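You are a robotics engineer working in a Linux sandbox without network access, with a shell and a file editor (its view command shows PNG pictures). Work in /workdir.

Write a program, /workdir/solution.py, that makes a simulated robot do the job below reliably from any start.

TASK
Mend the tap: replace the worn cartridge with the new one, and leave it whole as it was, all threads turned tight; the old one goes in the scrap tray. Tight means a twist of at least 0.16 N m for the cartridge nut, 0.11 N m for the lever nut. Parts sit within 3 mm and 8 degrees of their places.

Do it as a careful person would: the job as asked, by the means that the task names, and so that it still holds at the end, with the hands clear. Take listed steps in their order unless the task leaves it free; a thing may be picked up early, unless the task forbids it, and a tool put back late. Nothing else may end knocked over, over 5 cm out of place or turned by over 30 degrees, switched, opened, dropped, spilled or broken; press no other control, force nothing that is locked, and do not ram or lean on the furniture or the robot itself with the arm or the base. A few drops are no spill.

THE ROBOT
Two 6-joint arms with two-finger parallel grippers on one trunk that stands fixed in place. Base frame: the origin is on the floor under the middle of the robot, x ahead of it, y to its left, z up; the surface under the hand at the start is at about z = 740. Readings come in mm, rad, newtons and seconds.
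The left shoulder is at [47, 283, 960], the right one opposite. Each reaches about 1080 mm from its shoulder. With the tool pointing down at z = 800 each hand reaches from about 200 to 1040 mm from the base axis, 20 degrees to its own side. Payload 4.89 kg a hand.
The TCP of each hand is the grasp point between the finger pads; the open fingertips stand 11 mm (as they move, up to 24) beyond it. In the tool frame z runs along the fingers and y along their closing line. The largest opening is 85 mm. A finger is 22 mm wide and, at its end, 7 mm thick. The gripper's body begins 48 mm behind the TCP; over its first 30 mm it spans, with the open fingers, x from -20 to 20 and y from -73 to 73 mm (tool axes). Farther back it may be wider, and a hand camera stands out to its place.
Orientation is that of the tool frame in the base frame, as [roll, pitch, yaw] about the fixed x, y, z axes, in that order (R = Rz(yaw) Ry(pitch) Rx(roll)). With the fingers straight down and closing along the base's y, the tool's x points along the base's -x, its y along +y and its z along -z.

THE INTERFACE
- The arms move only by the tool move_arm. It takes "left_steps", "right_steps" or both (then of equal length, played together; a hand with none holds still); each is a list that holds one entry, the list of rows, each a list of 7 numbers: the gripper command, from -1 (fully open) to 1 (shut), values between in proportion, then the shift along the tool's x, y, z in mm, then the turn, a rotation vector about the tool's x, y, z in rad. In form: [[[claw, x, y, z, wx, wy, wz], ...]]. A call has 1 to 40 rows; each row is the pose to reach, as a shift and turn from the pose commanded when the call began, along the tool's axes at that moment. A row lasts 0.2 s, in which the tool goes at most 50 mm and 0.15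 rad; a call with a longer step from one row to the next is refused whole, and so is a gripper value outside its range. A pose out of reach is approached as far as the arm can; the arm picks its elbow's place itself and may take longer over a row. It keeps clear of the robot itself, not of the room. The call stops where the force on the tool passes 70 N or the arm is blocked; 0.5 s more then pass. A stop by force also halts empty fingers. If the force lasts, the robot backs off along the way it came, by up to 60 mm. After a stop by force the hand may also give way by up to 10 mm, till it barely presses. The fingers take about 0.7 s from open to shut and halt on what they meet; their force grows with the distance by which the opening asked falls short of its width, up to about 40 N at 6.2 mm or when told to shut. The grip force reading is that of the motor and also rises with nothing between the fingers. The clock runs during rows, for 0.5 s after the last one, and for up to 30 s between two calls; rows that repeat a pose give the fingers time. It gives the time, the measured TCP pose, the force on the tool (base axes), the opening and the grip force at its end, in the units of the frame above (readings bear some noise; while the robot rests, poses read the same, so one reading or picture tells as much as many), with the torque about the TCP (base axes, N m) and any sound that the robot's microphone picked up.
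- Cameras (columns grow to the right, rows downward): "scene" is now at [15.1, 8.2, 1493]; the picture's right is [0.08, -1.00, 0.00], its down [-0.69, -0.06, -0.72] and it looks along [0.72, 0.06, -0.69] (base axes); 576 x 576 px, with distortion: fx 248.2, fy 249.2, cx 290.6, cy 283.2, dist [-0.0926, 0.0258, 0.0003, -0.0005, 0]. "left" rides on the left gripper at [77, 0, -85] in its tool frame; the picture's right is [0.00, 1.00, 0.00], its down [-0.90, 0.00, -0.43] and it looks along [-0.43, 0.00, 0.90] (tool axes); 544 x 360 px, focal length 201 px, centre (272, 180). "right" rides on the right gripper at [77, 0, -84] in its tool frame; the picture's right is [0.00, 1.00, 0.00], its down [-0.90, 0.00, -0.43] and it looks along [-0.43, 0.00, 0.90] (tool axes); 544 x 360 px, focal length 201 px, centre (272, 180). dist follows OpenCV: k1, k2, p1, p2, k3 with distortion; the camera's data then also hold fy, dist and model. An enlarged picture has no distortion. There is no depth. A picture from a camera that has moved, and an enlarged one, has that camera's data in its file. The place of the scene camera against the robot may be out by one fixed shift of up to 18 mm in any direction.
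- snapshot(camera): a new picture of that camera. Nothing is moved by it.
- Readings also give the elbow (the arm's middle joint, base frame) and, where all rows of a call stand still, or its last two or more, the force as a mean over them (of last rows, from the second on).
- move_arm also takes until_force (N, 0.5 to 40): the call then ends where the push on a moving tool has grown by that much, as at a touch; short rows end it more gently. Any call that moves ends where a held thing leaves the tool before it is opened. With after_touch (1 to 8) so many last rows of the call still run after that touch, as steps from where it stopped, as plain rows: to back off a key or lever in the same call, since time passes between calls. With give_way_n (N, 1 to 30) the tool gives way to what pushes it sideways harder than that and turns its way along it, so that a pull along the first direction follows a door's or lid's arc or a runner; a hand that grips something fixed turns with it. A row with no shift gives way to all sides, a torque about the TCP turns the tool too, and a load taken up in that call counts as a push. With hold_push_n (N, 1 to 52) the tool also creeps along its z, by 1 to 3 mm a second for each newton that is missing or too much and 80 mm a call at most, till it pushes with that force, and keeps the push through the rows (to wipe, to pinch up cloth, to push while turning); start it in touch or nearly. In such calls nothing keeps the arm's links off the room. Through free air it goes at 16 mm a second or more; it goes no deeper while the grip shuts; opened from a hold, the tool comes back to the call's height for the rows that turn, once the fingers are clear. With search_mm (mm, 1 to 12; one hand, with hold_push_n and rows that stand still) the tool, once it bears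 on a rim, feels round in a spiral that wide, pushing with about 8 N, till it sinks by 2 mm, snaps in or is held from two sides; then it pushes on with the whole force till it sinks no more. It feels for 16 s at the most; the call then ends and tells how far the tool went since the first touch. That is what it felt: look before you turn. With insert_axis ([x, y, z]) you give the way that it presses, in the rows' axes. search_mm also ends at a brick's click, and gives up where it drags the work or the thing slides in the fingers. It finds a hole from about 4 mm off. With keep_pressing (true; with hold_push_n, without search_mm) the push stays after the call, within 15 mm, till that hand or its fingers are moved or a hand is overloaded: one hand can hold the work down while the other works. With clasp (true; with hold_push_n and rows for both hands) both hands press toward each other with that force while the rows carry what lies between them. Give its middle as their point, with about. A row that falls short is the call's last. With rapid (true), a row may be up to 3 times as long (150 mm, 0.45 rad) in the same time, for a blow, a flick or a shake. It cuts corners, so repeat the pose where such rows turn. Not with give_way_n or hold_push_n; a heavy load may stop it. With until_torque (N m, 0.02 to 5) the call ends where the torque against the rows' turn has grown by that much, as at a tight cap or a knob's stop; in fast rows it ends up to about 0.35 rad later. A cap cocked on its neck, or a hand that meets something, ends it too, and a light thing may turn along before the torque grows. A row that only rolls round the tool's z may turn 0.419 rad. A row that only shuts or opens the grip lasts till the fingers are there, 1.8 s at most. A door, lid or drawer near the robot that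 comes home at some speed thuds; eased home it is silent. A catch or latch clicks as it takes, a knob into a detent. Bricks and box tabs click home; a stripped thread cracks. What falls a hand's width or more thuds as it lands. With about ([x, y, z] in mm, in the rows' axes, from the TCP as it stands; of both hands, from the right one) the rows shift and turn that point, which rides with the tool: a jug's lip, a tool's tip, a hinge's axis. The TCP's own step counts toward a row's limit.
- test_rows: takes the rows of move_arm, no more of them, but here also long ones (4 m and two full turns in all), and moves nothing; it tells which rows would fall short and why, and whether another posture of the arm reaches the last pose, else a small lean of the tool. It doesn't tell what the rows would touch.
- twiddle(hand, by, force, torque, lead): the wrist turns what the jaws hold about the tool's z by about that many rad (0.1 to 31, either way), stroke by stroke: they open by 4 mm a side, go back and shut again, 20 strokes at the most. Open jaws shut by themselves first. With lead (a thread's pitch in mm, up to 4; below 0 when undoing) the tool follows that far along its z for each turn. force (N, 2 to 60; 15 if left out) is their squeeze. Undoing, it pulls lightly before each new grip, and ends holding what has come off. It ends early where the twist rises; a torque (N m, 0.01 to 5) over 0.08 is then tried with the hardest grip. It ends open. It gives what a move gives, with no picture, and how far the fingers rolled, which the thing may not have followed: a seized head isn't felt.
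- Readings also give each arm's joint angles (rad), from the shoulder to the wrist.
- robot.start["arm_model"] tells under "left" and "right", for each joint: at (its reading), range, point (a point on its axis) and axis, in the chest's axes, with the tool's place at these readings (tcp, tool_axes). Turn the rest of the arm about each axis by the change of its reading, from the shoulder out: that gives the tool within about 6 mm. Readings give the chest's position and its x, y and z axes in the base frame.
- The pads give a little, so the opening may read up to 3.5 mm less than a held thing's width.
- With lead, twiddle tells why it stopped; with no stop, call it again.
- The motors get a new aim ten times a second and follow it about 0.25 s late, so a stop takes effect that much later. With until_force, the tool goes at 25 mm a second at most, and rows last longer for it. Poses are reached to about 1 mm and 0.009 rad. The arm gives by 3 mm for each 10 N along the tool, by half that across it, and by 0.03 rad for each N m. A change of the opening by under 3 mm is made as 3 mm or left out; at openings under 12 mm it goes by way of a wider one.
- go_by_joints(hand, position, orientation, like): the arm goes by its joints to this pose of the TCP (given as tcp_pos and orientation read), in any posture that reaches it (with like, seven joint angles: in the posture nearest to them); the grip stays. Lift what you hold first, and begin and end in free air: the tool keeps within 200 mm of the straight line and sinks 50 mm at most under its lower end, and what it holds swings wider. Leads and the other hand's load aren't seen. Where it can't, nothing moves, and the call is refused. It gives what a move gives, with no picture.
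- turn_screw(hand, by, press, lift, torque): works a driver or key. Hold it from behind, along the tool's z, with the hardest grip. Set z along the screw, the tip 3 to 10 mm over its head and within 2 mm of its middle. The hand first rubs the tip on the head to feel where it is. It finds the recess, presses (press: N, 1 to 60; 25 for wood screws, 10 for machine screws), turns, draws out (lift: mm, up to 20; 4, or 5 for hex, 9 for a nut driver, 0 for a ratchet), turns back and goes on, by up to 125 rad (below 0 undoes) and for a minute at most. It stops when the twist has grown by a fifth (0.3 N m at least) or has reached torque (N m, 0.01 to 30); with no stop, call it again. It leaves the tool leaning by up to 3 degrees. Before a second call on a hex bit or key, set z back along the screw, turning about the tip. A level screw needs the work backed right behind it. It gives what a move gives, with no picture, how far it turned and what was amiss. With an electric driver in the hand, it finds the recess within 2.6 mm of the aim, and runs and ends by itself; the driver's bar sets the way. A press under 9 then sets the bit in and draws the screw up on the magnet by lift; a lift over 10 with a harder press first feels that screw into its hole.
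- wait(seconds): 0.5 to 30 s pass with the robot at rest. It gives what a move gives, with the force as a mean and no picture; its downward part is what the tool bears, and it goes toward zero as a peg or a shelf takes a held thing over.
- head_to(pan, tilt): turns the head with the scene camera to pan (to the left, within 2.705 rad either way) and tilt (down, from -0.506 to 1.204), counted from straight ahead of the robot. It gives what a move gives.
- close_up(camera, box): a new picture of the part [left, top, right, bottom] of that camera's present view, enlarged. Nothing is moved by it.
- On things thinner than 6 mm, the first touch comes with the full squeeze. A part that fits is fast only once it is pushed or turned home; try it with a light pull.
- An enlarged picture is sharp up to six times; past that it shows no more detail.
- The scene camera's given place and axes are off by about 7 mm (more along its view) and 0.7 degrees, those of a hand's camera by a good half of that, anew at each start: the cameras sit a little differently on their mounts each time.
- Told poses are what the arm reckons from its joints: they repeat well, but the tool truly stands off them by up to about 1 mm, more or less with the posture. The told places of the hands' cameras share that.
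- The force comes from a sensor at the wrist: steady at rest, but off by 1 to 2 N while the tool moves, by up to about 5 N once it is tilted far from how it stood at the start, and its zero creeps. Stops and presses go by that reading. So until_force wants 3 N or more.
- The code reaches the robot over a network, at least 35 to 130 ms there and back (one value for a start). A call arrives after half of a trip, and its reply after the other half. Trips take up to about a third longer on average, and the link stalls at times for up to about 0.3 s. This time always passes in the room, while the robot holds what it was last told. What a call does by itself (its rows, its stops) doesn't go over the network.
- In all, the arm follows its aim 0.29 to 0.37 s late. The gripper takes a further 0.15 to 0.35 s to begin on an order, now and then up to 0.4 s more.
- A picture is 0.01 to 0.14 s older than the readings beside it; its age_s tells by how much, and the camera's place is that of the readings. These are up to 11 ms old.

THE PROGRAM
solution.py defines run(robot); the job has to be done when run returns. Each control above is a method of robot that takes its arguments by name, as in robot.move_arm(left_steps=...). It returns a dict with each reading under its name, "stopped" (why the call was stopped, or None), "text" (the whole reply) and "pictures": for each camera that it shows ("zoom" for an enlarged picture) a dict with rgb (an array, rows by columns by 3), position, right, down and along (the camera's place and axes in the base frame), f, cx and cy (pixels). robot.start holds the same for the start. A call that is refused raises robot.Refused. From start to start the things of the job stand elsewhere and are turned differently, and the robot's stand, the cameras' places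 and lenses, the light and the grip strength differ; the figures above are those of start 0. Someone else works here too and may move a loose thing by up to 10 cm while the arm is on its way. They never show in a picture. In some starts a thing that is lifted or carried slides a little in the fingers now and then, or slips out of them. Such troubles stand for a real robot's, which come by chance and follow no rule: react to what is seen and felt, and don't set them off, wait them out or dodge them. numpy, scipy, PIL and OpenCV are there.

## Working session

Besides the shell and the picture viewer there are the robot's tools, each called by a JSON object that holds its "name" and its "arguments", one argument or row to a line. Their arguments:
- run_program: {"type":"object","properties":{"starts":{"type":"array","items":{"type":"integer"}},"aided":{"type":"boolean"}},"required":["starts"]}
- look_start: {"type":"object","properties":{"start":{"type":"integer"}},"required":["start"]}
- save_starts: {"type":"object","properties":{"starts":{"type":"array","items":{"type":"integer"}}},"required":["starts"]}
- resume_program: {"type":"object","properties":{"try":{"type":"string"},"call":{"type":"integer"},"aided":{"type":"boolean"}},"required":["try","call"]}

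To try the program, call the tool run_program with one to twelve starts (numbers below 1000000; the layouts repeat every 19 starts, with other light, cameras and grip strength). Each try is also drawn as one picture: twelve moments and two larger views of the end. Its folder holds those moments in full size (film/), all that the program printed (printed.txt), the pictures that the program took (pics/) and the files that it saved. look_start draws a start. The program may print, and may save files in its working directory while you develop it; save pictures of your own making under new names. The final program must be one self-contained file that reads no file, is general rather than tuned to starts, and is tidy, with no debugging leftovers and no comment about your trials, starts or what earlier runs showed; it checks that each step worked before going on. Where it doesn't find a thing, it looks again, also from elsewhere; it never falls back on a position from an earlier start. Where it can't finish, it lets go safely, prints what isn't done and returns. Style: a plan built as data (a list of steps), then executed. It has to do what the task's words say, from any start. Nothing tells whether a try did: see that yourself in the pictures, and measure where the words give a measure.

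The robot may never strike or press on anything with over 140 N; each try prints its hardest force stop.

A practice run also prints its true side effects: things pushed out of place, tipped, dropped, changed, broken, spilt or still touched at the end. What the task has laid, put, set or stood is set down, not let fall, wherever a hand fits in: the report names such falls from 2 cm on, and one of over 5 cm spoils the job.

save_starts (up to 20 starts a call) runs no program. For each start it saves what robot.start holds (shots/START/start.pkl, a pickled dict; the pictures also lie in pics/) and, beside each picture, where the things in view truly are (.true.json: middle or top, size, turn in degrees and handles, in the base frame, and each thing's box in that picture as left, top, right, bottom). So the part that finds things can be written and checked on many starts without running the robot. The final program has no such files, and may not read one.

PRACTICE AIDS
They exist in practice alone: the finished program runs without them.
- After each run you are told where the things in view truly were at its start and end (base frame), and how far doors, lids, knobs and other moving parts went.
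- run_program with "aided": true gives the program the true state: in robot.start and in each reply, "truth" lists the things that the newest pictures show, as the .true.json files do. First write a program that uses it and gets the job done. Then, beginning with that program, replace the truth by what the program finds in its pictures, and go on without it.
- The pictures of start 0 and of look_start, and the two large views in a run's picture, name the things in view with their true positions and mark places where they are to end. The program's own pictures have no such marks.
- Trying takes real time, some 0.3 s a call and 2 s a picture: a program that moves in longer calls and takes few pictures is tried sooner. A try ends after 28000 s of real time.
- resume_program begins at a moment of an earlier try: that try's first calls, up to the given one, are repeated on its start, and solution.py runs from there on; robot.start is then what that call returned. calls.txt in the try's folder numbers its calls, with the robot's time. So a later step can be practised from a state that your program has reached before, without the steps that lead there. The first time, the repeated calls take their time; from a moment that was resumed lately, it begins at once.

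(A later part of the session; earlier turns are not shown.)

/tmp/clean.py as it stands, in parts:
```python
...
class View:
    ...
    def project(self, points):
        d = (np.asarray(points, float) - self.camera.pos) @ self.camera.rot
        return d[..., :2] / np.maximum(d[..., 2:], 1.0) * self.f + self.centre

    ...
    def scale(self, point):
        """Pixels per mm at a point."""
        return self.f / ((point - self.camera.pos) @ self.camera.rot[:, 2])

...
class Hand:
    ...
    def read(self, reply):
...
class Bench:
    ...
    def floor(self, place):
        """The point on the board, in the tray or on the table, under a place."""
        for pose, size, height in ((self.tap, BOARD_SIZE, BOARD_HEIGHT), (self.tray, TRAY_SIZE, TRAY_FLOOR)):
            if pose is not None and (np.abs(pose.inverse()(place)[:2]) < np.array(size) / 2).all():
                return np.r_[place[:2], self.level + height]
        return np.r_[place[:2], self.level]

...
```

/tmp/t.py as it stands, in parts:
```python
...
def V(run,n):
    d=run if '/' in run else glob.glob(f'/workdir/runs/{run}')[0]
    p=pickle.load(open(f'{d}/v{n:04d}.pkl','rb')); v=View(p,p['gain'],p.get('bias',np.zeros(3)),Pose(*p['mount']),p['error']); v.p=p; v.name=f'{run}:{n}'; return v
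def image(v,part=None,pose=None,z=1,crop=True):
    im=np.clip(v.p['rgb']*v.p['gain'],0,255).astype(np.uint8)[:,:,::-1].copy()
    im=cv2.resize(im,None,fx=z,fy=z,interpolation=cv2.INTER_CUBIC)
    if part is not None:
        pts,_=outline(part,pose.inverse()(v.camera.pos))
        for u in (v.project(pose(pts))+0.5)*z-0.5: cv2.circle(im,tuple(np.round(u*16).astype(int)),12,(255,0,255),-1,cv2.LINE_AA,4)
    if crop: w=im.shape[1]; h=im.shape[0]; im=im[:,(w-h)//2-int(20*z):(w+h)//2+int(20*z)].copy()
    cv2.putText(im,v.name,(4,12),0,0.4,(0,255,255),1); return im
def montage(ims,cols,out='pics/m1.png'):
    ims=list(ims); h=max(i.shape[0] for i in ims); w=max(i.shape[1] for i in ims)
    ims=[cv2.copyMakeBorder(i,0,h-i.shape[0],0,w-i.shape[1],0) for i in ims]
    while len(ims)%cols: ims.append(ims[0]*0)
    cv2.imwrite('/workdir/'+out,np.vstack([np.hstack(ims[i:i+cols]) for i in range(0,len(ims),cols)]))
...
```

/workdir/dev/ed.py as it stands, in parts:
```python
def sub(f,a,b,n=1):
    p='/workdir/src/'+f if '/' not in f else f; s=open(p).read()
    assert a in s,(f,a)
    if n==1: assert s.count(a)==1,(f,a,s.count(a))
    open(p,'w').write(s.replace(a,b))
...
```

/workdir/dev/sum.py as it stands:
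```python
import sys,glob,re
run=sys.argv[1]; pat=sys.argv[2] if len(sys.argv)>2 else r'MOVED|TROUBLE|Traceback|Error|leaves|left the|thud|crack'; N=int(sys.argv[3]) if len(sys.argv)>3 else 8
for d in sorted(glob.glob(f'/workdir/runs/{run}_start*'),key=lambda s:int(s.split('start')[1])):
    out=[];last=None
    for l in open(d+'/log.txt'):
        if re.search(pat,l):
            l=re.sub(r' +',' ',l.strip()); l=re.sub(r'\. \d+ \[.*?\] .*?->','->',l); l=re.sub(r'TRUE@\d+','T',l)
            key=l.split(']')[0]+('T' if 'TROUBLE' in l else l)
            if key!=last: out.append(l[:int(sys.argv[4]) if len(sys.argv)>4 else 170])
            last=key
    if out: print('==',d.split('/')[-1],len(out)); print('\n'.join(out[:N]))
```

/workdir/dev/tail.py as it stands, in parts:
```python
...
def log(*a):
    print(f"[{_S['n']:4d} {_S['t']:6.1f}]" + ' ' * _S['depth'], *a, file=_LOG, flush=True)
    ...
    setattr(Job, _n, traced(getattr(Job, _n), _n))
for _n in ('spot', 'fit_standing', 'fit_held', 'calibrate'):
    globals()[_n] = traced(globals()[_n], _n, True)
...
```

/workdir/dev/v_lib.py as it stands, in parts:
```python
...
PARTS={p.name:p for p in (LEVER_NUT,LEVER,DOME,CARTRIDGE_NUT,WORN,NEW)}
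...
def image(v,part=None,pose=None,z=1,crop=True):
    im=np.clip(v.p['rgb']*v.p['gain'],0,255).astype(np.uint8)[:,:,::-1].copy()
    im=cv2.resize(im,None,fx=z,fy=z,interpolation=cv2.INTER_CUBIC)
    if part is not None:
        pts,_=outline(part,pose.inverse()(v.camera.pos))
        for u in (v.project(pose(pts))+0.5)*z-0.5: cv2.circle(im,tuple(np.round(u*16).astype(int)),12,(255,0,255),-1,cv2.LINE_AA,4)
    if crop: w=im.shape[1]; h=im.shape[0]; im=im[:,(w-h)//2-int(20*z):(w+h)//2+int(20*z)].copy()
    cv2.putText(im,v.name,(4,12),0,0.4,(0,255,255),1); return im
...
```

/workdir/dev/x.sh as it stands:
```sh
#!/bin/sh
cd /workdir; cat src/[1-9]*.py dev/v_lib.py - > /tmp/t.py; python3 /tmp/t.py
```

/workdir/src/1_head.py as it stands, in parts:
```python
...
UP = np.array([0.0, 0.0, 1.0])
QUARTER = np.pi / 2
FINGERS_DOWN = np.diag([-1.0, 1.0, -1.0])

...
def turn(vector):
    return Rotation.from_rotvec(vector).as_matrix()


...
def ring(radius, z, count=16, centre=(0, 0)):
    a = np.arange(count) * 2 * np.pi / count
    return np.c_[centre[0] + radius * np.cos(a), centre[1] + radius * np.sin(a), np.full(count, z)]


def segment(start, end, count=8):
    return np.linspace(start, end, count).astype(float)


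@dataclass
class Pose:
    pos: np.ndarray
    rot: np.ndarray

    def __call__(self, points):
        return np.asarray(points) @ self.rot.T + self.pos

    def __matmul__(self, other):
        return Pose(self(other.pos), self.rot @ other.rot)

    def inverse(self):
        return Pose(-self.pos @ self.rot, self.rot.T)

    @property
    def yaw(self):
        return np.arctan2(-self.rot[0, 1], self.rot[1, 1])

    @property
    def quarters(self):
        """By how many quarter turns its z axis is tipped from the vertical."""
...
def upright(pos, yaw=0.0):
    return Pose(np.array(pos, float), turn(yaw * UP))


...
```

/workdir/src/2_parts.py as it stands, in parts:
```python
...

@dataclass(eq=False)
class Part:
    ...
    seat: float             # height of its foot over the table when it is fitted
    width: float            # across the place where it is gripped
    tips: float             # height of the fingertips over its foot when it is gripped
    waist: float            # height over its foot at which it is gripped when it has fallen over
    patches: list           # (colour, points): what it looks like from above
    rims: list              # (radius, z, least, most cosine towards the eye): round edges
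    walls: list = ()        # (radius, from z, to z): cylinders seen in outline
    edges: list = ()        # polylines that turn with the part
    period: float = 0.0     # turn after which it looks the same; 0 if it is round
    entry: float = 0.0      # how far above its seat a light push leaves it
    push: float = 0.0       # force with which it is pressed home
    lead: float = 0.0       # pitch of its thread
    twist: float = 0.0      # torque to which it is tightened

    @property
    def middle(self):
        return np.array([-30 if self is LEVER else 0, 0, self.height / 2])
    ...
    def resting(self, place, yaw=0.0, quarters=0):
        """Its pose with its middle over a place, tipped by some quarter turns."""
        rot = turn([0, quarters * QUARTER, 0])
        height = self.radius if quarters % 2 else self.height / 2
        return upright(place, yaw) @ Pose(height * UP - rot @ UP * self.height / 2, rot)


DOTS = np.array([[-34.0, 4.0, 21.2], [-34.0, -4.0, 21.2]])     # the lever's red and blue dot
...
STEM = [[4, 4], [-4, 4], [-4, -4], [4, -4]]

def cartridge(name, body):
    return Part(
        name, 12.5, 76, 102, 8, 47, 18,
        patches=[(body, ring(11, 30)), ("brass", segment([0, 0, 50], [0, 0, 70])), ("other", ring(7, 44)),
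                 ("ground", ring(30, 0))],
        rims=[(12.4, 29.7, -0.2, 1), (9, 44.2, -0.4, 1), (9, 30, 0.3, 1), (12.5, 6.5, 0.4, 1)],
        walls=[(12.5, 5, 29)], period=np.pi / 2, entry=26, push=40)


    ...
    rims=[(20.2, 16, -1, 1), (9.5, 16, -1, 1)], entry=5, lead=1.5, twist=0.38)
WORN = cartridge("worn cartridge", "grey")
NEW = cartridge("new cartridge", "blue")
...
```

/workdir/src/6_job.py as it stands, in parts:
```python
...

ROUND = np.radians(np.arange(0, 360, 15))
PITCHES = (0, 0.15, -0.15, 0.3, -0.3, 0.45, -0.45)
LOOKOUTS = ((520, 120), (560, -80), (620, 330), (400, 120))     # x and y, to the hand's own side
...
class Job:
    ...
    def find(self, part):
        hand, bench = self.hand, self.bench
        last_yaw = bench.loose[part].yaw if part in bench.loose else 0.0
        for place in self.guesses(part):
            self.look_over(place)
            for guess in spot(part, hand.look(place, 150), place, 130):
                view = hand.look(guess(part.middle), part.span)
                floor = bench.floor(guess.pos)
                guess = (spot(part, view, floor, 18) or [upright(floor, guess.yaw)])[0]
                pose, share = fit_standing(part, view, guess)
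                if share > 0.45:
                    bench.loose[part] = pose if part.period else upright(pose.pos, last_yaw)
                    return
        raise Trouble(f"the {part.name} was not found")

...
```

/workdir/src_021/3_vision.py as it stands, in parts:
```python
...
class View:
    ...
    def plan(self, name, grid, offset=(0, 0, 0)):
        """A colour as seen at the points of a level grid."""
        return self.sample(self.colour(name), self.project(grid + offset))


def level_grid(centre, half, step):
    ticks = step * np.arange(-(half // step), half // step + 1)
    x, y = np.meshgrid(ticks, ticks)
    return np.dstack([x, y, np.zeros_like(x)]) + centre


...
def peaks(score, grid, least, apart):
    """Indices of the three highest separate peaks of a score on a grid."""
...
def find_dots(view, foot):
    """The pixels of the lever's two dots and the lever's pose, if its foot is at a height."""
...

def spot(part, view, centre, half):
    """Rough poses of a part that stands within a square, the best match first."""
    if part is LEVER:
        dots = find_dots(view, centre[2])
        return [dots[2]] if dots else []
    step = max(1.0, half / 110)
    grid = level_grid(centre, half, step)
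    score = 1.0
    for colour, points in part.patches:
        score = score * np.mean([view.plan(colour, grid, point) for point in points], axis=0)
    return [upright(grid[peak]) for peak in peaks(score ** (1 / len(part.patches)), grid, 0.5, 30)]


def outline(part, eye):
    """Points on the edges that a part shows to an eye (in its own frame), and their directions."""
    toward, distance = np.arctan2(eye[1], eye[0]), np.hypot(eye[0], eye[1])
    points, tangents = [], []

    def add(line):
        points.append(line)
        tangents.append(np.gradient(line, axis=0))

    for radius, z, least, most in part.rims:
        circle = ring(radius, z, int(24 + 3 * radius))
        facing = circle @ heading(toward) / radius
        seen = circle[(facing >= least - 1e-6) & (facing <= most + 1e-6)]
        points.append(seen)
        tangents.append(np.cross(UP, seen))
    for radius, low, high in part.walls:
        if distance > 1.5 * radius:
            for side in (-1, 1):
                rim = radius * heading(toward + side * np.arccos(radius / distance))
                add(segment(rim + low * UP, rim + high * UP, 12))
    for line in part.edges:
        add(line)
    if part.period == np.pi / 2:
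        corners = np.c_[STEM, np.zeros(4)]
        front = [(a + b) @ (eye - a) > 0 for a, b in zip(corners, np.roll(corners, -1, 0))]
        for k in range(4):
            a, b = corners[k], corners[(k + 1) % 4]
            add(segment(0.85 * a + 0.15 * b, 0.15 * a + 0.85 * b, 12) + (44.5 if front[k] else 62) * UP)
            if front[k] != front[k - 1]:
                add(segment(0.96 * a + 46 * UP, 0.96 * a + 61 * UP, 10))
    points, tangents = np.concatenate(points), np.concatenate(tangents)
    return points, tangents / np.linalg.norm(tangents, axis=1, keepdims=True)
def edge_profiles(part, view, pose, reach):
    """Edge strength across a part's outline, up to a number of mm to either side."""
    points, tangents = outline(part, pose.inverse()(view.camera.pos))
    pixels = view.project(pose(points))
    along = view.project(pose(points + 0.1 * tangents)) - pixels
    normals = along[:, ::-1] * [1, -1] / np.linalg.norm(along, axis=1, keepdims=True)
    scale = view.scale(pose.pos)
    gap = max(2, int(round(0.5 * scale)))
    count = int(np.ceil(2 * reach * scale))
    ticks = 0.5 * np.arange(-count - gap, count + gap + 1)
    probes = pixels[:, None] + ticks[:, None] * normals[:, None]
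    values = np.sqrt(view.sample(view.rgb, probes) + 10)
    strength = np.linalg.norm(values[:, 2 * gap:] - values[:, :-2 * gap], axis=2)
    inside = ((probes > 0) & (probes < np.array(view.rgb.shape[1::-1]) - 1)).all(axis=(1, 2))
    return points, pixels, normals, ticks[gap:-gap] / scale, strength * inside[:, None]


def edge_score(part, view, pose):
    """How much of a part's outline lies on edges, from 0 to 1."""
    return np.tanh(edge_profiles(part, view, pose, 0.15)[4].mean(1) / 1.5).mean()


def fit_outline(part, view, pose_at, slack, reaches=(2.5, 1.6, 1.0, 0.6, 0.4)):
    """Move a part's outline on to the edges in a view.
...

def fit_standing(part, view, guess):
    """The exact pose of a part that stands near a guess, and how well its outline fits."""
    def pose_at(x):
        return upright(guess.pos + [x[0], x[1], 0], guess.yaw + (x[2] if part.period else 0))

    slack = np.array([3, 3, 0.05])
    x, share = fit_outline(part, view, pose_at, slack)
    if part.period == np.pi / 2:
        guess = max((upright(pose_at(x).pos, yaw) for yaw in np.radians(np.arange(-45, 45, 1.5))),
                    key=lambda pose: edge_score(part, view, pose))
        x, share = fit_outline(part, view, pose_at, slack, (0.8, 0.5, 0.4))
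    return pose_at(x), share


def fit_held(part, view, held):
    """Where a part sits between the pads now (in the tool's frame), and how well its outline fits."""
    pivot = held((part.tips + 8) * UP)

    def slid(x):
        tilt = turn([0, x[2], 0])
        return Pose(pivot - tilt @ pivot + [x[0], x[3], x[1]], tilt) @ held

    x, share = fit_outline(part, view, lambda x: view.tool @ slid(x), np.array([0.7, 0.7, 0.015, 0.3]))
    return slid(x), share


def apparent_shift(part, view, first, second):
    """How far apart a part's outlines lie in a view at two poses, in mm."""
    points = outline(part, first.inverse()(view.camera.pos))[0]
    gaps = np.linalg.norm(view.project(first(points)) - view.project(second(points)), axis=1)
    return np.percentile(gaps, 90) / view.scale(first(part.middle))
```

View /workdir/pics/m1.png

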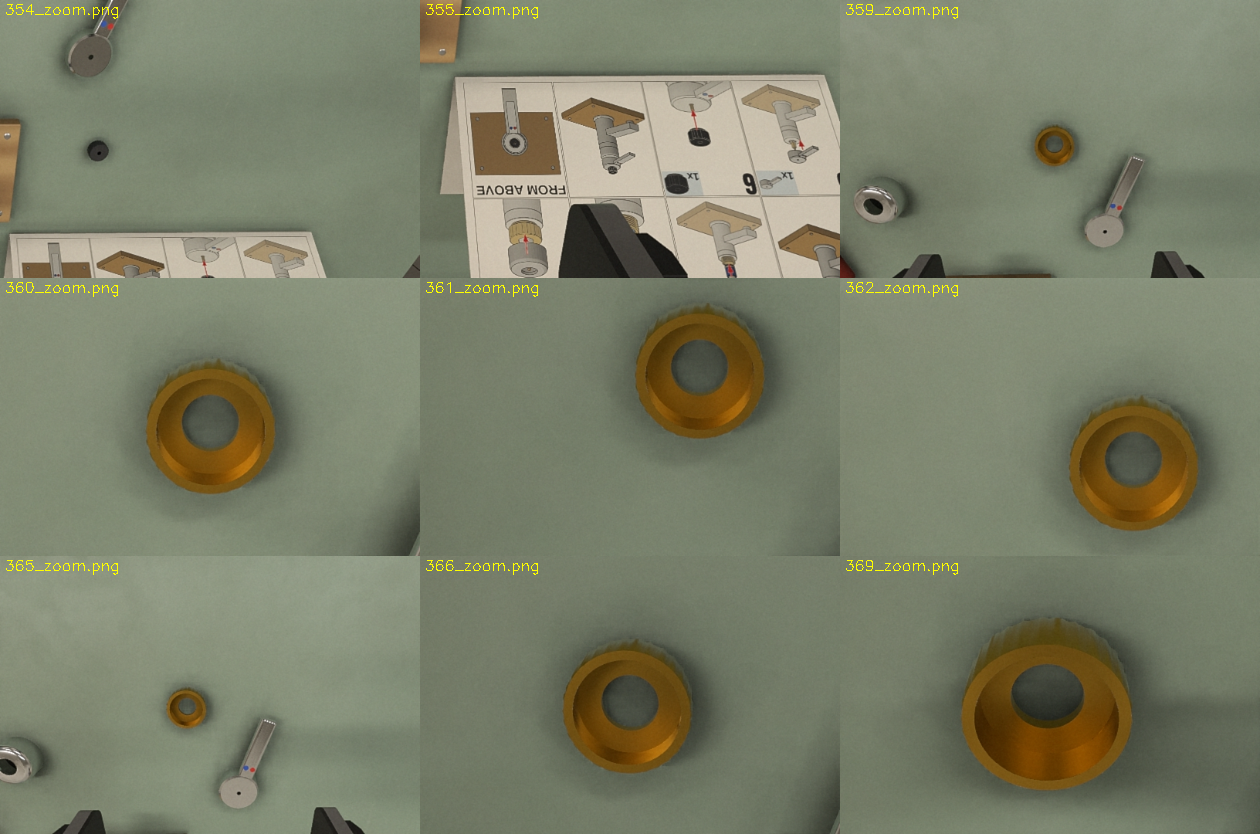

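```bash
cd /workdir; for d in runs/022_start* runs/023_start4*; do echo "$d: $(cut -c1-400 $d/printed.txt | head -12 | tr '\n' '|' | cut -c1-620)"; done; echo; grep -h SAMPLE runs/022_start*/log.txt runs/023_start4*/log.txt | wc -l; for r in 017 018 019 020 021; do python3 dev/sum.py $r 'leaves|left the|slipped' 2 200; done
```

```text
runs/022_start38: lever nut level ([37.0, -193.0], [908.0, 924.0], 2)|lever level ([340.0, -16.0], [734.0, 767.0], 5)|dome cover level ([-72.0, 80.0], [740.0, 768.0], 180)|cartridge nut level ([-173.0, 191.0], [740.0, 756.0], 180)|worn cartridge level ([65.0, -25.0], [736.0, 769.0], 90)|new cartridge level ([49.0, 48.0], [740.0, 765.0], 90)|The tap is mended.|t 371.8 calls 221|
runs/022_start40: lever nut level None|lever level None|dome cover level None|cartridge nut level None|worn cartridge level None|new cartridge level None|The tap is mended.|t 397.0 calls 213|
runs/022_start42: drop: the hand was stopped on its way|drop: the hand was stopped on its way|drop: the hand was stopped on its way|drop: the hand was stopped on its way|Not done: drop; drop; drop; drop; drop; drop|t 194.6 calls 112|
runs/022_start45: lever nut tilted None|lever tilted ([38.0, -109.0], [740.0, 771.0], 4)|dome cover tilted ([-89.0, 291.0], [740.0, 768.0], 0)|drop: the hand was stopped on its way|drop: the hand was stopped on its way|drop: the hand was stopped on its way|drop: the hand was stopped on its way|Not done: drop; drop; drop|t 399.7 calls 207|
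runs/022_start46: lever nut level ([11.0, -44.0], [740.0, 755.0], 0)|lever level ([21.0, -51.0], [740.0, 762.0], 0)|dome cover level ([24.0, -46.0], [740.0, 768.0], 0)|cartridge nut level ([55.0, -144.0], [740.0, 756.0], 0)|worn cartridge level ([-17.0, -114.0], [735.0, 768.0], 91)|new cartridge level ([-18.0, -64.0], [736.0, 769.0], 90)|The tap is mended.|t 374.1 calls 219|
runs/022_start47: drop: the hand was stopped on its way|drop: the hand was stopped on its way|drop: the hand was stopped on its way|drop: the arm fell short|Not done: drop; drop; drop; drop; drop; drop|t 197.3 calls 114|
runs/022_start48: drop: the arm fell short|drop: the arm fell short|drop: the arm fell short|drop: the arm fell short|Not done: drop; drop; drop; drop; drop; drop|t 191.7 calls 112|
runs/022_start52: lever nut tilted ([-28.0, 82.0], [740.0, 755.0], 0)|drop: the arm fell short|drop: the arm fell short|drop: the lever was not found|drop: the lever was not found|Not done: drop; drop; drop; drop; drop|t 272.0 calls 279|
runs/022_start54: drop: the arm fell short|drop: the arm fell short|drop: the arm fell short|drop: the arm fell short|Not done: drop; drop; drop; drop; drop; drop|t 182.5 calls 112|
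runs/023_start42: lever nut 0 0 [-0.  0.]; lever nut 1 90 [-1.  2.]; lever nut 2 180 [ 0. -3.]; lever nut 1 90 [-1.  1.]; lever nut 0 0 [-1. -1.]; |dome cover 0 0 [-0. -1.]; dome cover 1 90 [-0. -0.]; dome cover 2 180 [-0. -0.]; dome cover 1 90 [7. 8.]; dome cover 0 0 [-0.  1.]; |cartridge n 0 0 [-0. -0.]; cartridge n 1 90 [-0. -0.]; cartridge n 2 180 [-0. -1.]; cartridge n 1 90 [-3.  2.]; cartridge n 0 0 [ 2. -1.]; |worn cartri 0 0 [-0. -0.]; worn cartri 1 90 [-0. -2.]; worn cartri 0 0 [ 0. -0.]; |new cartrid 0 0 [-0.  0.]; new cartrid 1 90 [-1.  1.]; new cartrid 0 0 [-0. -0.]; |The tap is mended.|t 962.9 calls 524|
runs/023_start46: lever nut 0 0 [1. 0.]; lever nut 1 90 [-0.  1.]; lever nut 2 179 [0. 2.]; a: the grip on the lever nut failed|lever nut 0 180 [2. 1.]; lever nut 1 90 [ 9. -1.]; lever nut 2 0 [-0. -0.]; |dome cover 0 0 [0. 0.]; dome cover 1 90 [-0.  0.]; dome cover 2 180 [1. 0.]; dome cover 1 90 [-1.  3.]; dome cover 0 0 [-0.  1.]; |cartridge n 0 0 [ 1. -0.]; cartridge n 1 90 [0. 0.]; cartridge n 2 179 [-0. -2.]; cartridge n 1 90 [ 3. -0.]; cartridge n 0 0 [-1. -4.]; |worn cartri 0 0 [1. 0.]; worn cartri 1 90 [-1. -0.]; a: the hand was stopped on its way|a: the worn cartridge did not come to stand where it should|a: the worn cart

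54
== 017_start4 1
[ 318 580.8] -> [850.4, 199.7, 927.7] F [-0.3, 0.5, -0.2] T -0.02 w 23.5 q 0.101 stopped in row 3 (left hand): the held thing left the tool; the commanded pose is now the measured one
== 017_start6 2
[ 191 345.0] -> [577.4, -134.8, 951.7] F [-0.3, 0.2, -0.2] T 0.01 w 0.0 q -0.079 stopped in row 5 (left hand): the held thing left the tool; the commanded pose is now the measured one
[ 332 597.8] -> [700.7, 50.4, 925.2] F [0.9, -0.1, -1.0] T 0.02 w 24.3 q 0.358 stopped in row 3 (left hand): the held thing left the tool; the commanded pose is now the measured one
== 017_start13 1
[ 352 631.3] -> [851.7, 200.3, 930.2] F [0.7, 0.5, -1.3] T 0.02 w 23.9 q 0.134 stopped in row 3 (left hand): the held thing left the tool; the commanded pose is now the measured one
== 019_start1 1
[ 349 631.5] -> [801.1, 249.6, 926.7] F [0.2, 0.1, -0.4] T 0.0 w 23.8 q 0.049 stopped in row 3 (left hand): the held thing left the tool; the commanded pose is now the measured one
== 019_start3 1
[ 362 624.4] -> [700.0, 49.6, 928.8] F [0.1, -0.4, 0.4] T -0.02 w 24.0 q 0.318 stopped in row 3 (left hand): the held thing left the tool; the commanded pose is now the measured one
== 019_start5 1
[ 423 660.6] -> [698.6, 49.2, 924.5] F [0.3, -0.9, -0.5] T -0.01 w 24.1 q 0.34 stopped in row 3 (left hand): the held thing left the tool; the commanded pose is now the measured one
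== 019_start7 1
[ 171 328.3] ! TROUBLE lift the worn cartridge slipped out of the fingers
== 019_start8 1
[ 451 893.2] -> [649.7, 200.7, 928.6] F [-0.3, 0.8, -1.4] T 0.0 w 23.9 q 0.115 stopped in row 3 (left hand): the held thing left the tool; the commanded pose is now the measured one
== 019_start9 1
[ 289 551.0] -> [750.3, 49.0, 927.1] F [-0.9, -0.1, -0.4] T -0.01 w 24.0 q 0.326 stopped in row 3 (left hand): the held thing left the tool; the commanded pose is now the measured one
== 019_start10 1
[ 305 572.0] -> [850.7, 150.5, 929.3] F [0.4, -0.6, 0.4] T -0.01 w 24.0 q 0.091 stopped in row 3 (left hand): the held thing left the tool; the commanded pose is now the measured one
== 019_start11 1
[ 351 616.6] -> [800.7, 149.7, 927.4] F [0.0, -1.6, -0.9] T -0.01 w 23.7 q 0.192 stopped in row 3 (left hand): the held thing left the tool; the commanded pose is now the measured one
== 021_start7 1
[ 299 585.8] -> [751.0, 149.4, 924.3] F [0.8, 0.6, -0.1] T -0.01 w 23.9 q 0.197 stopped in row 3 (left hand): the held thing left the tool; the commanded pose is now the measured one
== 021_start12 1
[ 327 613.9] -> [649.6, 150.0, 925.7] F [-0.5, 0.7, 1.3] T 0.02 w 24.1 q 0.208 stopped in row 3 (left hand): the held thing left the tool; the commanded pose is now the measured one
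== 021_start14 1
[ 287 548.1] -> [650.0, 100.0, 927.8] F [-0.8, 0.2, -1.4] T -0.02 w 24.4 q 0.304 stopped in row 3 (left hand): the held thing left the tool; the commanded pose is now the measured one
== 021_start15 2
[ 308 549.7] -> [578.6, 76.0, 955.5] F [0.5, -0.3, 1.3] T 0.02 w 24.0 q 0.361 stopped in row 5 (left hand): the held thing left the tool; the commanded pose is now the measured one ['heard: thud']
[ 346 613.3] -> [700.6, 100.1, 928.9] F [0.2, -0.6, 0.5] T -0.03 w 24.0 q 0.276 stopped in row 3 (left hand): the held thing left the tool; the commanded pose is now the measured one
== 021_start16 1
[ 292 545.2] -> [749.7, 200.2, 927.0] F [-1.2, -0.1, -0.5] T 0.0 w 24.6 q 0.115 stopped in row 3 (left hand): the held thing left the tool; the commanded pose is now the measured one
== 021_start17 1
[ 325 614.2] -> [749.8, 98.9, 927.9] F [0.4, 0.7, -0.6] T 0.0 w 23.9 q 0.264 stopped in row 3 (left hand): the held thing left the tool; the commanded pose is now the measured one
== 021_start18 1
[ 287 542.2] -> [698.5, 99.4, 925.9] F [0.9, 0.2, -0.4] T 0.0 w 24.5 q 0.283 stopped in row 3 (left hand): the held thing left the tool; the commanded pose is now the measured one
== 021_start19 1
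[ 302 535.7] -> [749.3, 148.5, 924.3] F [0.9, 0.7, -0.7] T 0.02 w 24.4 q 0.236 stopped in row 3 (left hand): the held thing left the tool; the commanded pose is now the measured one
== 021_start21 1
[ 309 551.7] -> [649.9, 49.9, 926.3] F [0.0, -0.5, -0.4] T -0.03 w 24.4 q 0.361 stopped in row 3 (left hand): the held thing left the tool; the commanded pose is now the measured one
== 021_start25 1
[ 224 400.6] -> [390.5, 60.8, 940.1] F [-0.2, 0.2, 0.4] T 0.0 w 0.0 q 0.55 stopped in row 12 (left hand): the held thing left the tool; the commanded pose is now the measured one ['heard: thud']
== 021_start26 2
[ 286 552.1] -> [752.1, 150.2, 907.7] F [-1.2, 1.1, 5.7] T -0.01 w 22.1 q 0.187 stopped in row 3 (left hand): the held thing left the tool; the commanded pose is now the measured one
[ 296 569.4] -> [752.4, 150.2, 927.3] F [-0.1, 0.2, -0.3] T -0.01 w 23.9 q 0.187 stopped in row 3 (left hand): the held thing left the tool; the commanded pose is now the measured one
== 021_start30 1
[ 318 597.5] -> [800.3, 149.2, 930.1] F [-0.9, -0.6, -0.7] T -0.02 w 24.2 q 0.18 stopped in row 3 (left hand): the held thing left the tool; the commanded pose is now the measured oneTraceback (most recent call last):
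  File "/workdir/dev/sum.py", line 5, in <module>
    for l in open(d+'/log.txt'):
             ~~~~^^^^^^^^^^^^^^
FileNotFoundError: [Errno 2] No such file or directory: '/workdir/runs/018_start5/log.txt'
```

```bash
cd /workdir; grep -h SAMPLE runs/023_start42/log.txt | sed 's/.*SAMPLE//' | tr '\n' ';' | cut -c1-1200; dev/x.sh <<'E'
S=[]
for d in ('023_start42','023_start46','022_start38','022_start46'):
    for l in open(f'runs/{d}/log.txt'):
        if 'SAMPLE' in l:
            n,r=l.split('SAMPLE ')[1].split(' | '); r=r.split(); S.append((d,n,int(r[0]),int(r[1]),int(r[2])))
sel=[s for s in S if s[4]>45 and s[0]=='023_start42']+[s for s in S if s[4]>45 and s[0].startswith('022')]+[s for s in S if s[0]=='023_start46' and s[1]=='lever nut'][:4]
print(len(sel))
montage([cv2.resize(image(V(s[0],s[3])),(280,252)) for s in sel[:20]],5)
E
```

```text
 lever nut | 98 99 0 -0.785; lever nut | 116 117 90 0.784; lever nut | 135 136 180 4.45; lever nut | 153 154 90 4.184; lever nut | 171 172 0 1.307; dome cover | 207 208 0 -0.003; dome cover | 227 228 90 1.046; dome cover | 248 249 180 1.835; dome cover | 267 268 90 2.354; dome cover | 288 289 0 -2.357; cartridge nut | 328 329 0 -0.788; cartridge nut | 346 347 90 1.045; cartridge nut | 364 365 180 4.193; cartridge nut | 382 383 90 3.928; cartridge nut | 401 402 0 0.788; worn cartridge | 421 422 0 -0.003; worn cartridge | 440 441 90 0.262; worn cartridge | 459 460 0 0.263; new cartridge | 485 486 0 -0.261; new cartridge | 503 504 90 0.263; new cartridge | 523 524 0 0.262;
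21
```

View /workdir/pics/m1.png

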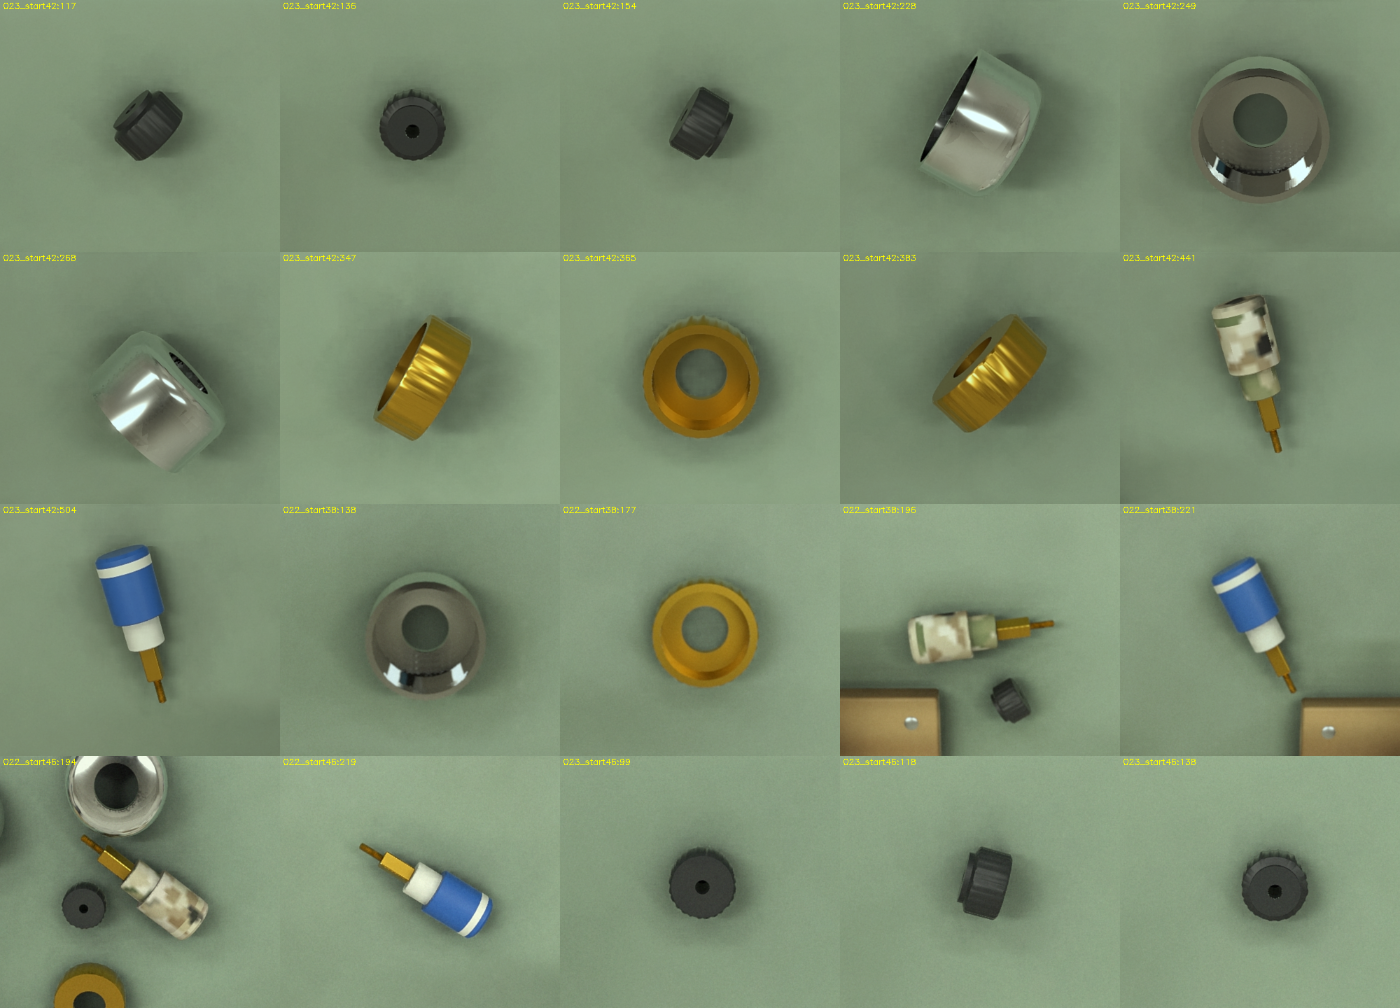

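```bash
cd /workdir; cp -r src src_024; cat dev/ed.py; cd dev; python3 - <<'E'
from ed import *
import re
s=open('../src/2_parts.py').read()
a=s.index('@dataclass(eq=False)'); b=s.index('    period: float')
s=s[:a]+'''@dataclass
class Look:
    """How a part looks from above in one way of resting."""
    patches: list           # (colour, points), from the ground under its middle; if it lies, x runs towards its top
    rims: list              # (radius, z, least, most cosine towards the eye): round edges
    walls: list = ()        # (radius, from z, to z): cylinders seen in outline
    edges: list = ()        # polylines that turn with the part


@dataclass(eq=False)
class Part:
    """A part in its own frame: origin in the middle of its foot, z along its axis."""
    name: str
    radius: float
    height: float
    seat: float             # height of its foot over the table when it is fitted
    width: float            # across the place where it is gripped
    tips: float             # height of the fingertips over its foot when it is gripped
    looks: list             # upright, on its side, upside down
'''+s[b:]
a=s.index('def cartridge('); b=s.index('WORN = cartridge')
s=s[:a]+'''def oblong(length, width, z):
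    """Points round a level oblong."""
    corners = np.c_[np.sign(STEM) * [length / 2, width / 2], np.full(4, z)]
    return np.concatenate([segment(a, b, 5)[1:] for a, b in zip(corners, np.roll(corners, 1, 0))])


def cartridge(name, body):
    return Part(name, 12.5, 76, 102, 8, 47, [
        Look([(body, ring(11, 30)), ("brass", segment([0, 0, 50], [0, 0, 70])), ("other", ring(7, 44)),
              ("ground", ring(30, 0))],
             [(12.4, 29.7, -0.2, 1), (9, 44.2, -0.4, 1), (9, 30, 0.3, 1), (12.5, 6.5, 0.4, 1)], [(12.5, 5, 29)]),
        Look([(body, ring(6, 16, 8, (-18, 0))), ("brass", segment([11, 0, 13], [33, 0, 13])),
              ("other", segment([-34, 0, 13], [2, 0, 13])), ("ground", oblong(86, 34, 13))],
             [(12.4, 29.7, 0.2, 1), (9, 44.2, 0.2, 1)], [(12.5, 3, 29), (9, 33, 43), (2.4, 65, 75)]),
    ], period=QUARTER, entry=26, push=40)


LEVER_NUT = Part("lever nut", 12, 15, 169, 23.7, 2, [
    Look([("dark", np.r_[ring(4, 15, 8), ring(9, 15)]), ("table", np.r_[ring(22, 0), ring(27, 0)])],
         [(11.3, 15, -1, -0.1), (2.4, 15, -1, 1), (11.5, 3, 0.4, 1)], [(11.7, 4, 14)]),
    Look([("dark", oblong(10, 19, 12)), ("ground", oblong(24, 32, 12))],
         [(11.4, 15, 0.1, 1), (11.4, 3, 0.1, 1), (9, 0, 0.1, 1)], [(11.7, 4, 14)]),
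    Look([("dark", np.r_[ring(4, 15, 8), ring(9, 15)]), ("ground", ring(22, 0))],
         [(11.3, 3, -1, -0.1), (2.4, 0, -1, 1), (11.5, 15, 0.4, 1)], [(11.7, 4, 14)]),
], entry=3.5, lead=0.8, twist=0.26)
LEVER = Part("lever", 23.5, 22, 147, 46.7, 4, [
    Look([], [(21.4, 22, -1, 1), (2.5, 22, -1, 1)],
         edges=[ring(3, z, 24, (x, y)) for x, y, z in DOTS]
         + [segment([-28, y, 20.5], [-90, y, 20.5], 24) for y in (-8.6, 8.6)]),
], period=2 * np.pi, push=10)
DOME = Part("dome cover", 24.5, 28, 116, 48.9, 7, [
    Look([("dark", ring(5, 28)), ("other", np.r_[ring(13, 28), ring(17, 28)]), ("light", ring(14, 28)),
          ("ground", ring(36, 0))], [(10.1, 28, -1, 1)]),
    Look([("other", oblong(16, 26, 40)), ("plain", oblong(16, 26, 40)), ("ground", oblong(46, 60, 25))],
         [(24.5, 0, 0.1, 1)], [(24.5, 1, 20)]),
    Look([("other", ring(19, 26)), ("plain", ring(19, 26)), ("ground", ring(32, 20))],
         [(24.5, 0, -1, 1), (22, 0, -1, 1), (10.1, 26, 0, 1)]),
], entry=3, push=47)
CARTRIDGE_NUT = Part("cartridge nut", 21, 16, 121, 41.3, 2, [
    Look([("brass", np.r_[ring(12, 16), ring(18, 16)]), ("plain", ring(5, 16)), ("ground", ring(32, 0))],
         [(20.2, 16, -1, 1), (9.5, 16, -1, 1)]),
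    Look([("brass", oblong(11, 34, 25)), ("ground", oblong(36, 52, 21))],
         [(20.4, 16, 0.1, 1), (20.4, 0, 0.1, 1)], [(20.8, 1, 15)]),
    Look([("brass", np.r_[ring(13, 10), ring(18, 16)]), ("plain", ring(5, 2)), ("ground", ring(32, 0))],
         [(20.2, 0, -1, 1), (17.5, 0, -1, 1), (9.5, 13, 0, 1)]),
], entry=5, lead=1.5, twist=0.38)
'''+s[b:]
open('../src/2_parts.py','w').write(s)

s=open('../src/3_vision.py').read()
a=s.index('def spot('); b=s.index('    points, tangents = [], []')
s=s[:a]+'''def spot(part, view, centre, half, quarters=0):
    """Rough poses of a part that rests within a square, tipped by some quarter turns; the best match first."""
    if part is LEVER:
        dots = find_dots(view, centre[2])
        return [dots[2]] if dots else []
    yaws, cells = (ROUND, 40) if quarters == 1 else ([0.0], 110)
    grid, patches = level_grid(centre, half, max(1.0, half / cells)), part.looks[quarters].patches
    scores = np.ones((len(yaws), *grid.shape[:2]))
    for score, yaw in zip(scores, yaws):
        for colour, points in patches:
            score *= np.mean([view.plan(colour, grid, point) for point in points @ turn(-yaw * UP)], axis=0)
    return [part.resting(grid[v, u], yaws[scores[:, v, u].argmax()], quarters)
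            for v, u in peaks(scores.max(0) ** (1 / len(patches)), grid, 0.5, 30)]


def outline(part, view, pose):
    """Points on the edges that a part shows in a view (in its own frame), and their directions."""
    look, eye = part.looks[pose.quarters], pose.inverse()(view.camera.pos)
    toward, distance = np.arctan2(eye[1], eye[0]), np.hypot(eye[0], eye[1])
'''+s[b:]
s=s.replace('in part.rims','in look.rims').replace('in part.walls','in look.walls').replace('in part.edges','in look.edges')
s=s.replace('''    if part.period == np.pi / 2:
        corners''','''    if part.period == QUARTER and not pose.quarters:
        corners''')
s=s.replace('outline(part, pose.inverse()(view.camera.pos))\n    pixels','outline(part, view, pose)\n    pixels').replace('outline(part, first.inverse()(view.camera.pos))[0]','outline(part, view, first)[0]')
a=s.index('def fit_standing('); b=s.index('def fit_held(')
s=s[:a]+'''def fit_resting(part, view, guess):
    """The exact pose of a part that rests near a guess, and how well its outline fits."""
    def pose_at(x):
        swivel, pivot = turn(x[2] * UP * bool(part.period or guess.quarters == 1)), guess(part.height / 2 * UP)
        return Pose(pivot - swivel @ pivot + [x[0], x[1], 0], swivel) @ guess

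    slack = np.array([3, 3, 0.2 if guess.quarters else 0.05])
    x, share = fit_outline(part, view, pose_at, slack)
    if part.period == QUARTER and not guess.quarters:
        guess = max((upright(pose_at(x).pos, yaw) for yaw in np.radians(np.arange(-45, 45, 1.5))),
                    key=lambda pose: edge_score(part, view, pose))
        x, share = fit_outline(part, view, pose_at, slack, (0.8, 0.5, 0.4))
    return pose_at(x), share


'''+s[b:]
open('../src/3_vision.py','w').write(s)
sub('1_head.py','FINGERS_DOWN =','ROUND = np.radians(np.arange(0, 360, 15))\nFINGERS_DOWN =')
sub('6_job.py','ROUND = np.radians(np.arange(0, 360, 15))\n','')
sub('6_job.py','fit_standing','fit_resting',0)
E
sed -i 's/outline(part,pose.inverse()(v.camera.pos))/outline(part,v,pose)/' v_lib.py; sed -i "s/'fit_standing'/'fit_resting'/" tail.py
cat >> v_lib.py <<'E'
def samples(runs=('023_start42','023_start46','022_start38','022_start46')):
    S=[]
    for d in runs:
        for l in open(f'/workdir/runs/{d}/log.txt'):
            if 'SAMPLE' in l:
                n,r=l.split('SAMPLE ')[1].split(' | '); r=r.split(); S.append((d,PARTS[n],int(r[0]),int(r[1]),round(int(r[2])/90)))
    return S
def truth(v,part):
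    return next((t for t in v.p['truth'] if t['name']=={'lever':'mixer lever'}.get(part.name,part.name)),None)
E
./x.sh <<'E'
ims=[]
for d,part,a,b,q in samples():
    if part is LEVER: continue
    v=V(d,b); t=truth(v,part); floor=np.r_[t['centre'][:2],v.p['level']]
    if t['centre'][2]>800: continue
    out=[]
    for k in range(len(part.looks)):
        g=spot(part,v,floor,18,k)
        if not g: out.append('   -   '); continue
        gs=[g[0]]+([part.resting(np.r_[g[0](part.middle)[:2],floor[2]],g[0].yaw+np.pi,1)] if k==1 and not part.period else [])
        fits=[fit_resting(part,v,x) for x in gs]; p,s=max(fits,key=lambda f:f[1]); out.append('/'.join('%.2f'%f[1] for f in fits))
        if k==q and q: ims.append(cv2.resize(image(v,part,p,2),(400,360),interpolation=cv2.INTER_AREA)); out[-1]+=str((p(part.middle)-t['centre'])[:2])
    print(d[-2:],b,part.name,q,out)
montage(ims[:12],4)
E
```

```text
def sub(f,a,b,n=1):
    p='/workdir/src/'+f if '/' not in f else f; s=open(p).read()
    assert a in s,(f,a)
    if n==1: assert s.count(a)==1,(f,a,s.count(a))
    open(p,'w').write(s.replace(a,b))
def cut(f,a,b,new):
    p='/workdir/src/'+f if '/' not in f else f; s=open(p).read(); i=s.index(a); j=s.index(b,i) if b else len(s)
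    open(p,'w').write(s[:i]+new+s[j:])
42 99 lever nut 0 ['0.87', '0.18/0.26', '0.65']
42 117 lever nut 1 ['0.31', '0.39/0.24[-0.35 -0.93]', '0.26']
42 136 lever nut 2 ['0.70', '0.29/0.38', '0.83[0.22 0.34]']
42 154 lever nut 1 ['0.25', '0.49/0.90[ 1.07 -0.12]', '0.21']
42 172 lever nut 0 ['0.90', '0.25/0.20', '0.63']
42 208 dome cover 0 ['0.67', '0.14/0.16', '0.31']
42 228 dome cover 1 ['0.13', '0.22/0.06[-4.89 -6.24]', '0.13']
42 249 dome cover 2 ['0.33', '0.19/0.00', '0.29[-2.61  0.01]']
42 268 dome cover 1 ['0.19', '0.54/0.46[ 0.33 -0.05]', '0.12']
42 289 dome cover 0 ['0.70', '0.12/0.20', '0.32']
42 329 cartridge nut 0 ['0.78', '0.15/0.17', '0.30']
42 347 cartridge nut 1 ['0.07', '0.84/0.84[0.24 0.03]', '0.06']Traceback (most recent call last):
  File "/tmp/t.py", line 1315, in <module>
    v=V(d,b); t=truth(v,part); floor=np.r_[t['centre'][:2],v.p['level']]
                                           ~^^^^^^^^^^
TypeError: 'NoneType' object is not subscriptable
```

View /workdir/pics/m1.png

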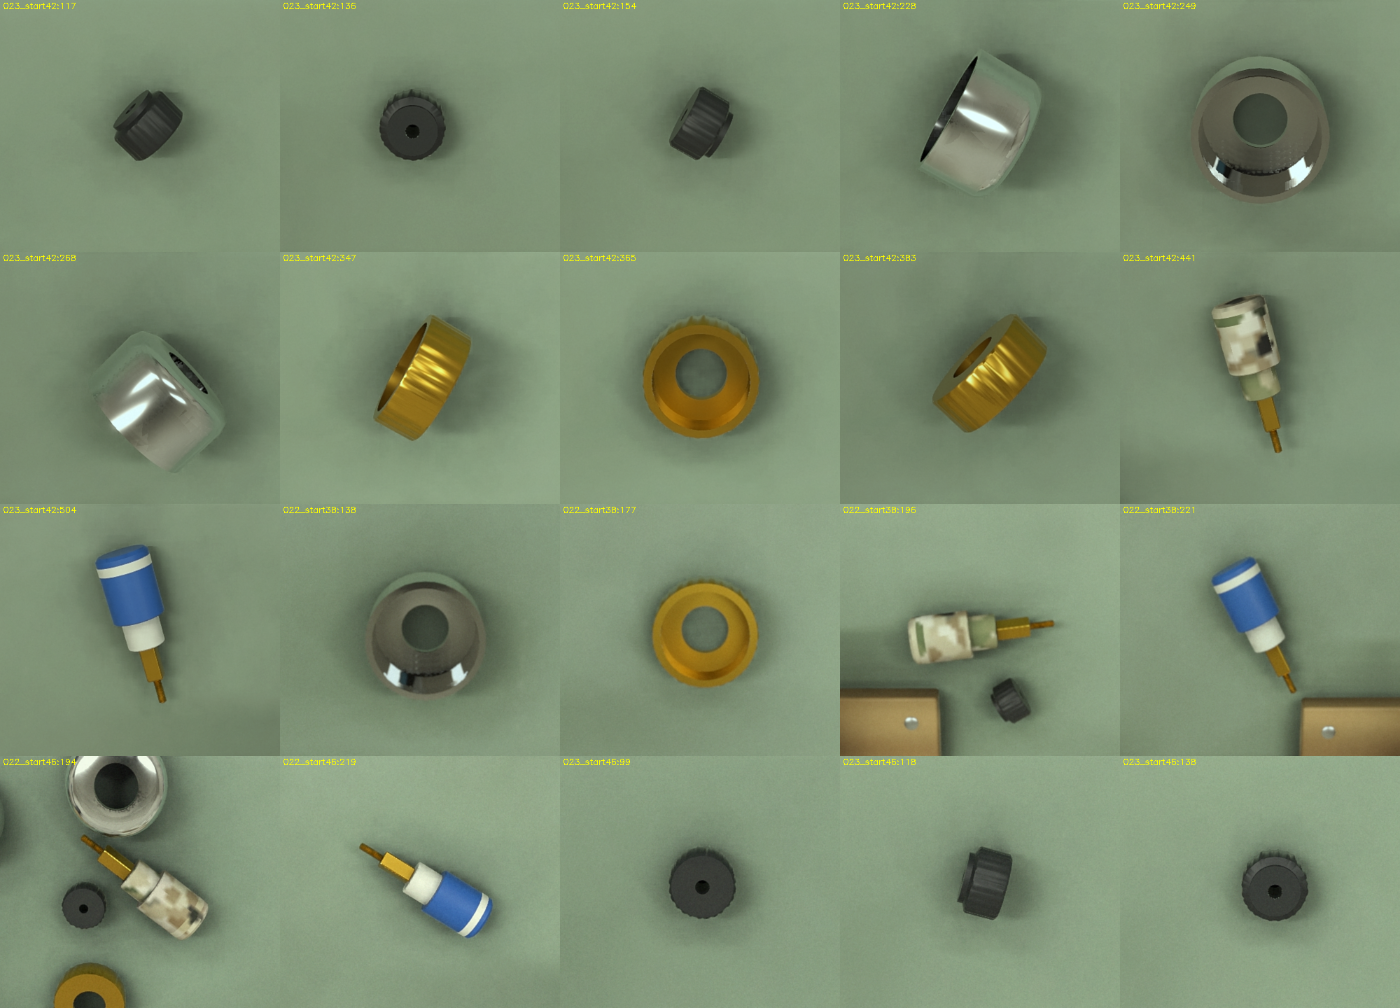

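```bash
cd /workdir; cat >> dev/v_lib.py <<'E'
def centre(d,part,a,b):
    for n in (b,a):
        t=truth(V(d,n),part)
        if t: return np.array(t['centre'],float)
    return np.array(V(d,b).p['point'])
E
dev/x.sh <<'E'
ims=[]
for n,part,q,yaw in ((117,LEVER_NUT,1,.784),(136,LEVER_NUT,2,0),(228,DOME,1,1.046),(249,DOME,2,0),(268,DOME,1,2.354),(365,CARTRIDGE_NUT,2,0)):
    v=V('023_start42',n); c=centre('023_start42',part,n-1,n); floor=np.r_[c[:2],v.p['level']]
    g=part.resting(floor,yaw,q); p,s=fit_resting(part,v,g); print(n,s,p(part.middle)-c,p.yaw)
    im=image(v,part,p,4); h,w=im.shape[:2]; k=int((part.radius*1.25+4)*v.scale(c)*4); u=(v.project(p(part.middle))*4-[(544*4-w)/2,0]).astype(int)
    ims.append(cv2.resize(im[max(u[1]-k,0):u[1]+k,max(u[0]-k,0):u[0]+k],(480,480),interpolation=cv2.INTER_AREA))
montage([np.clip(i*1.3,0,255).astype(np.uint8) for i in ims],3)
E
```

```text
117 0.6633663366336634 [ 0.18 -0.53  0.4 ] 0.7693328727874144
136 0.8269230769230769 [0.24 0.32 0.9 ] -0.0
228 0.6086956521739131 [ 0.25 -0.49 -0.1 ] 1.0449665871308058
249 0.6635514018691588 [0.13 0.01 0.4 ] -0.0
268 0.5362318840579711 [ 0.34 -0.05 -0.1 ] 2.3507721464862965
365 0.7580645161290323 [-0.06 -0.79  0.  ] -0.0
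```

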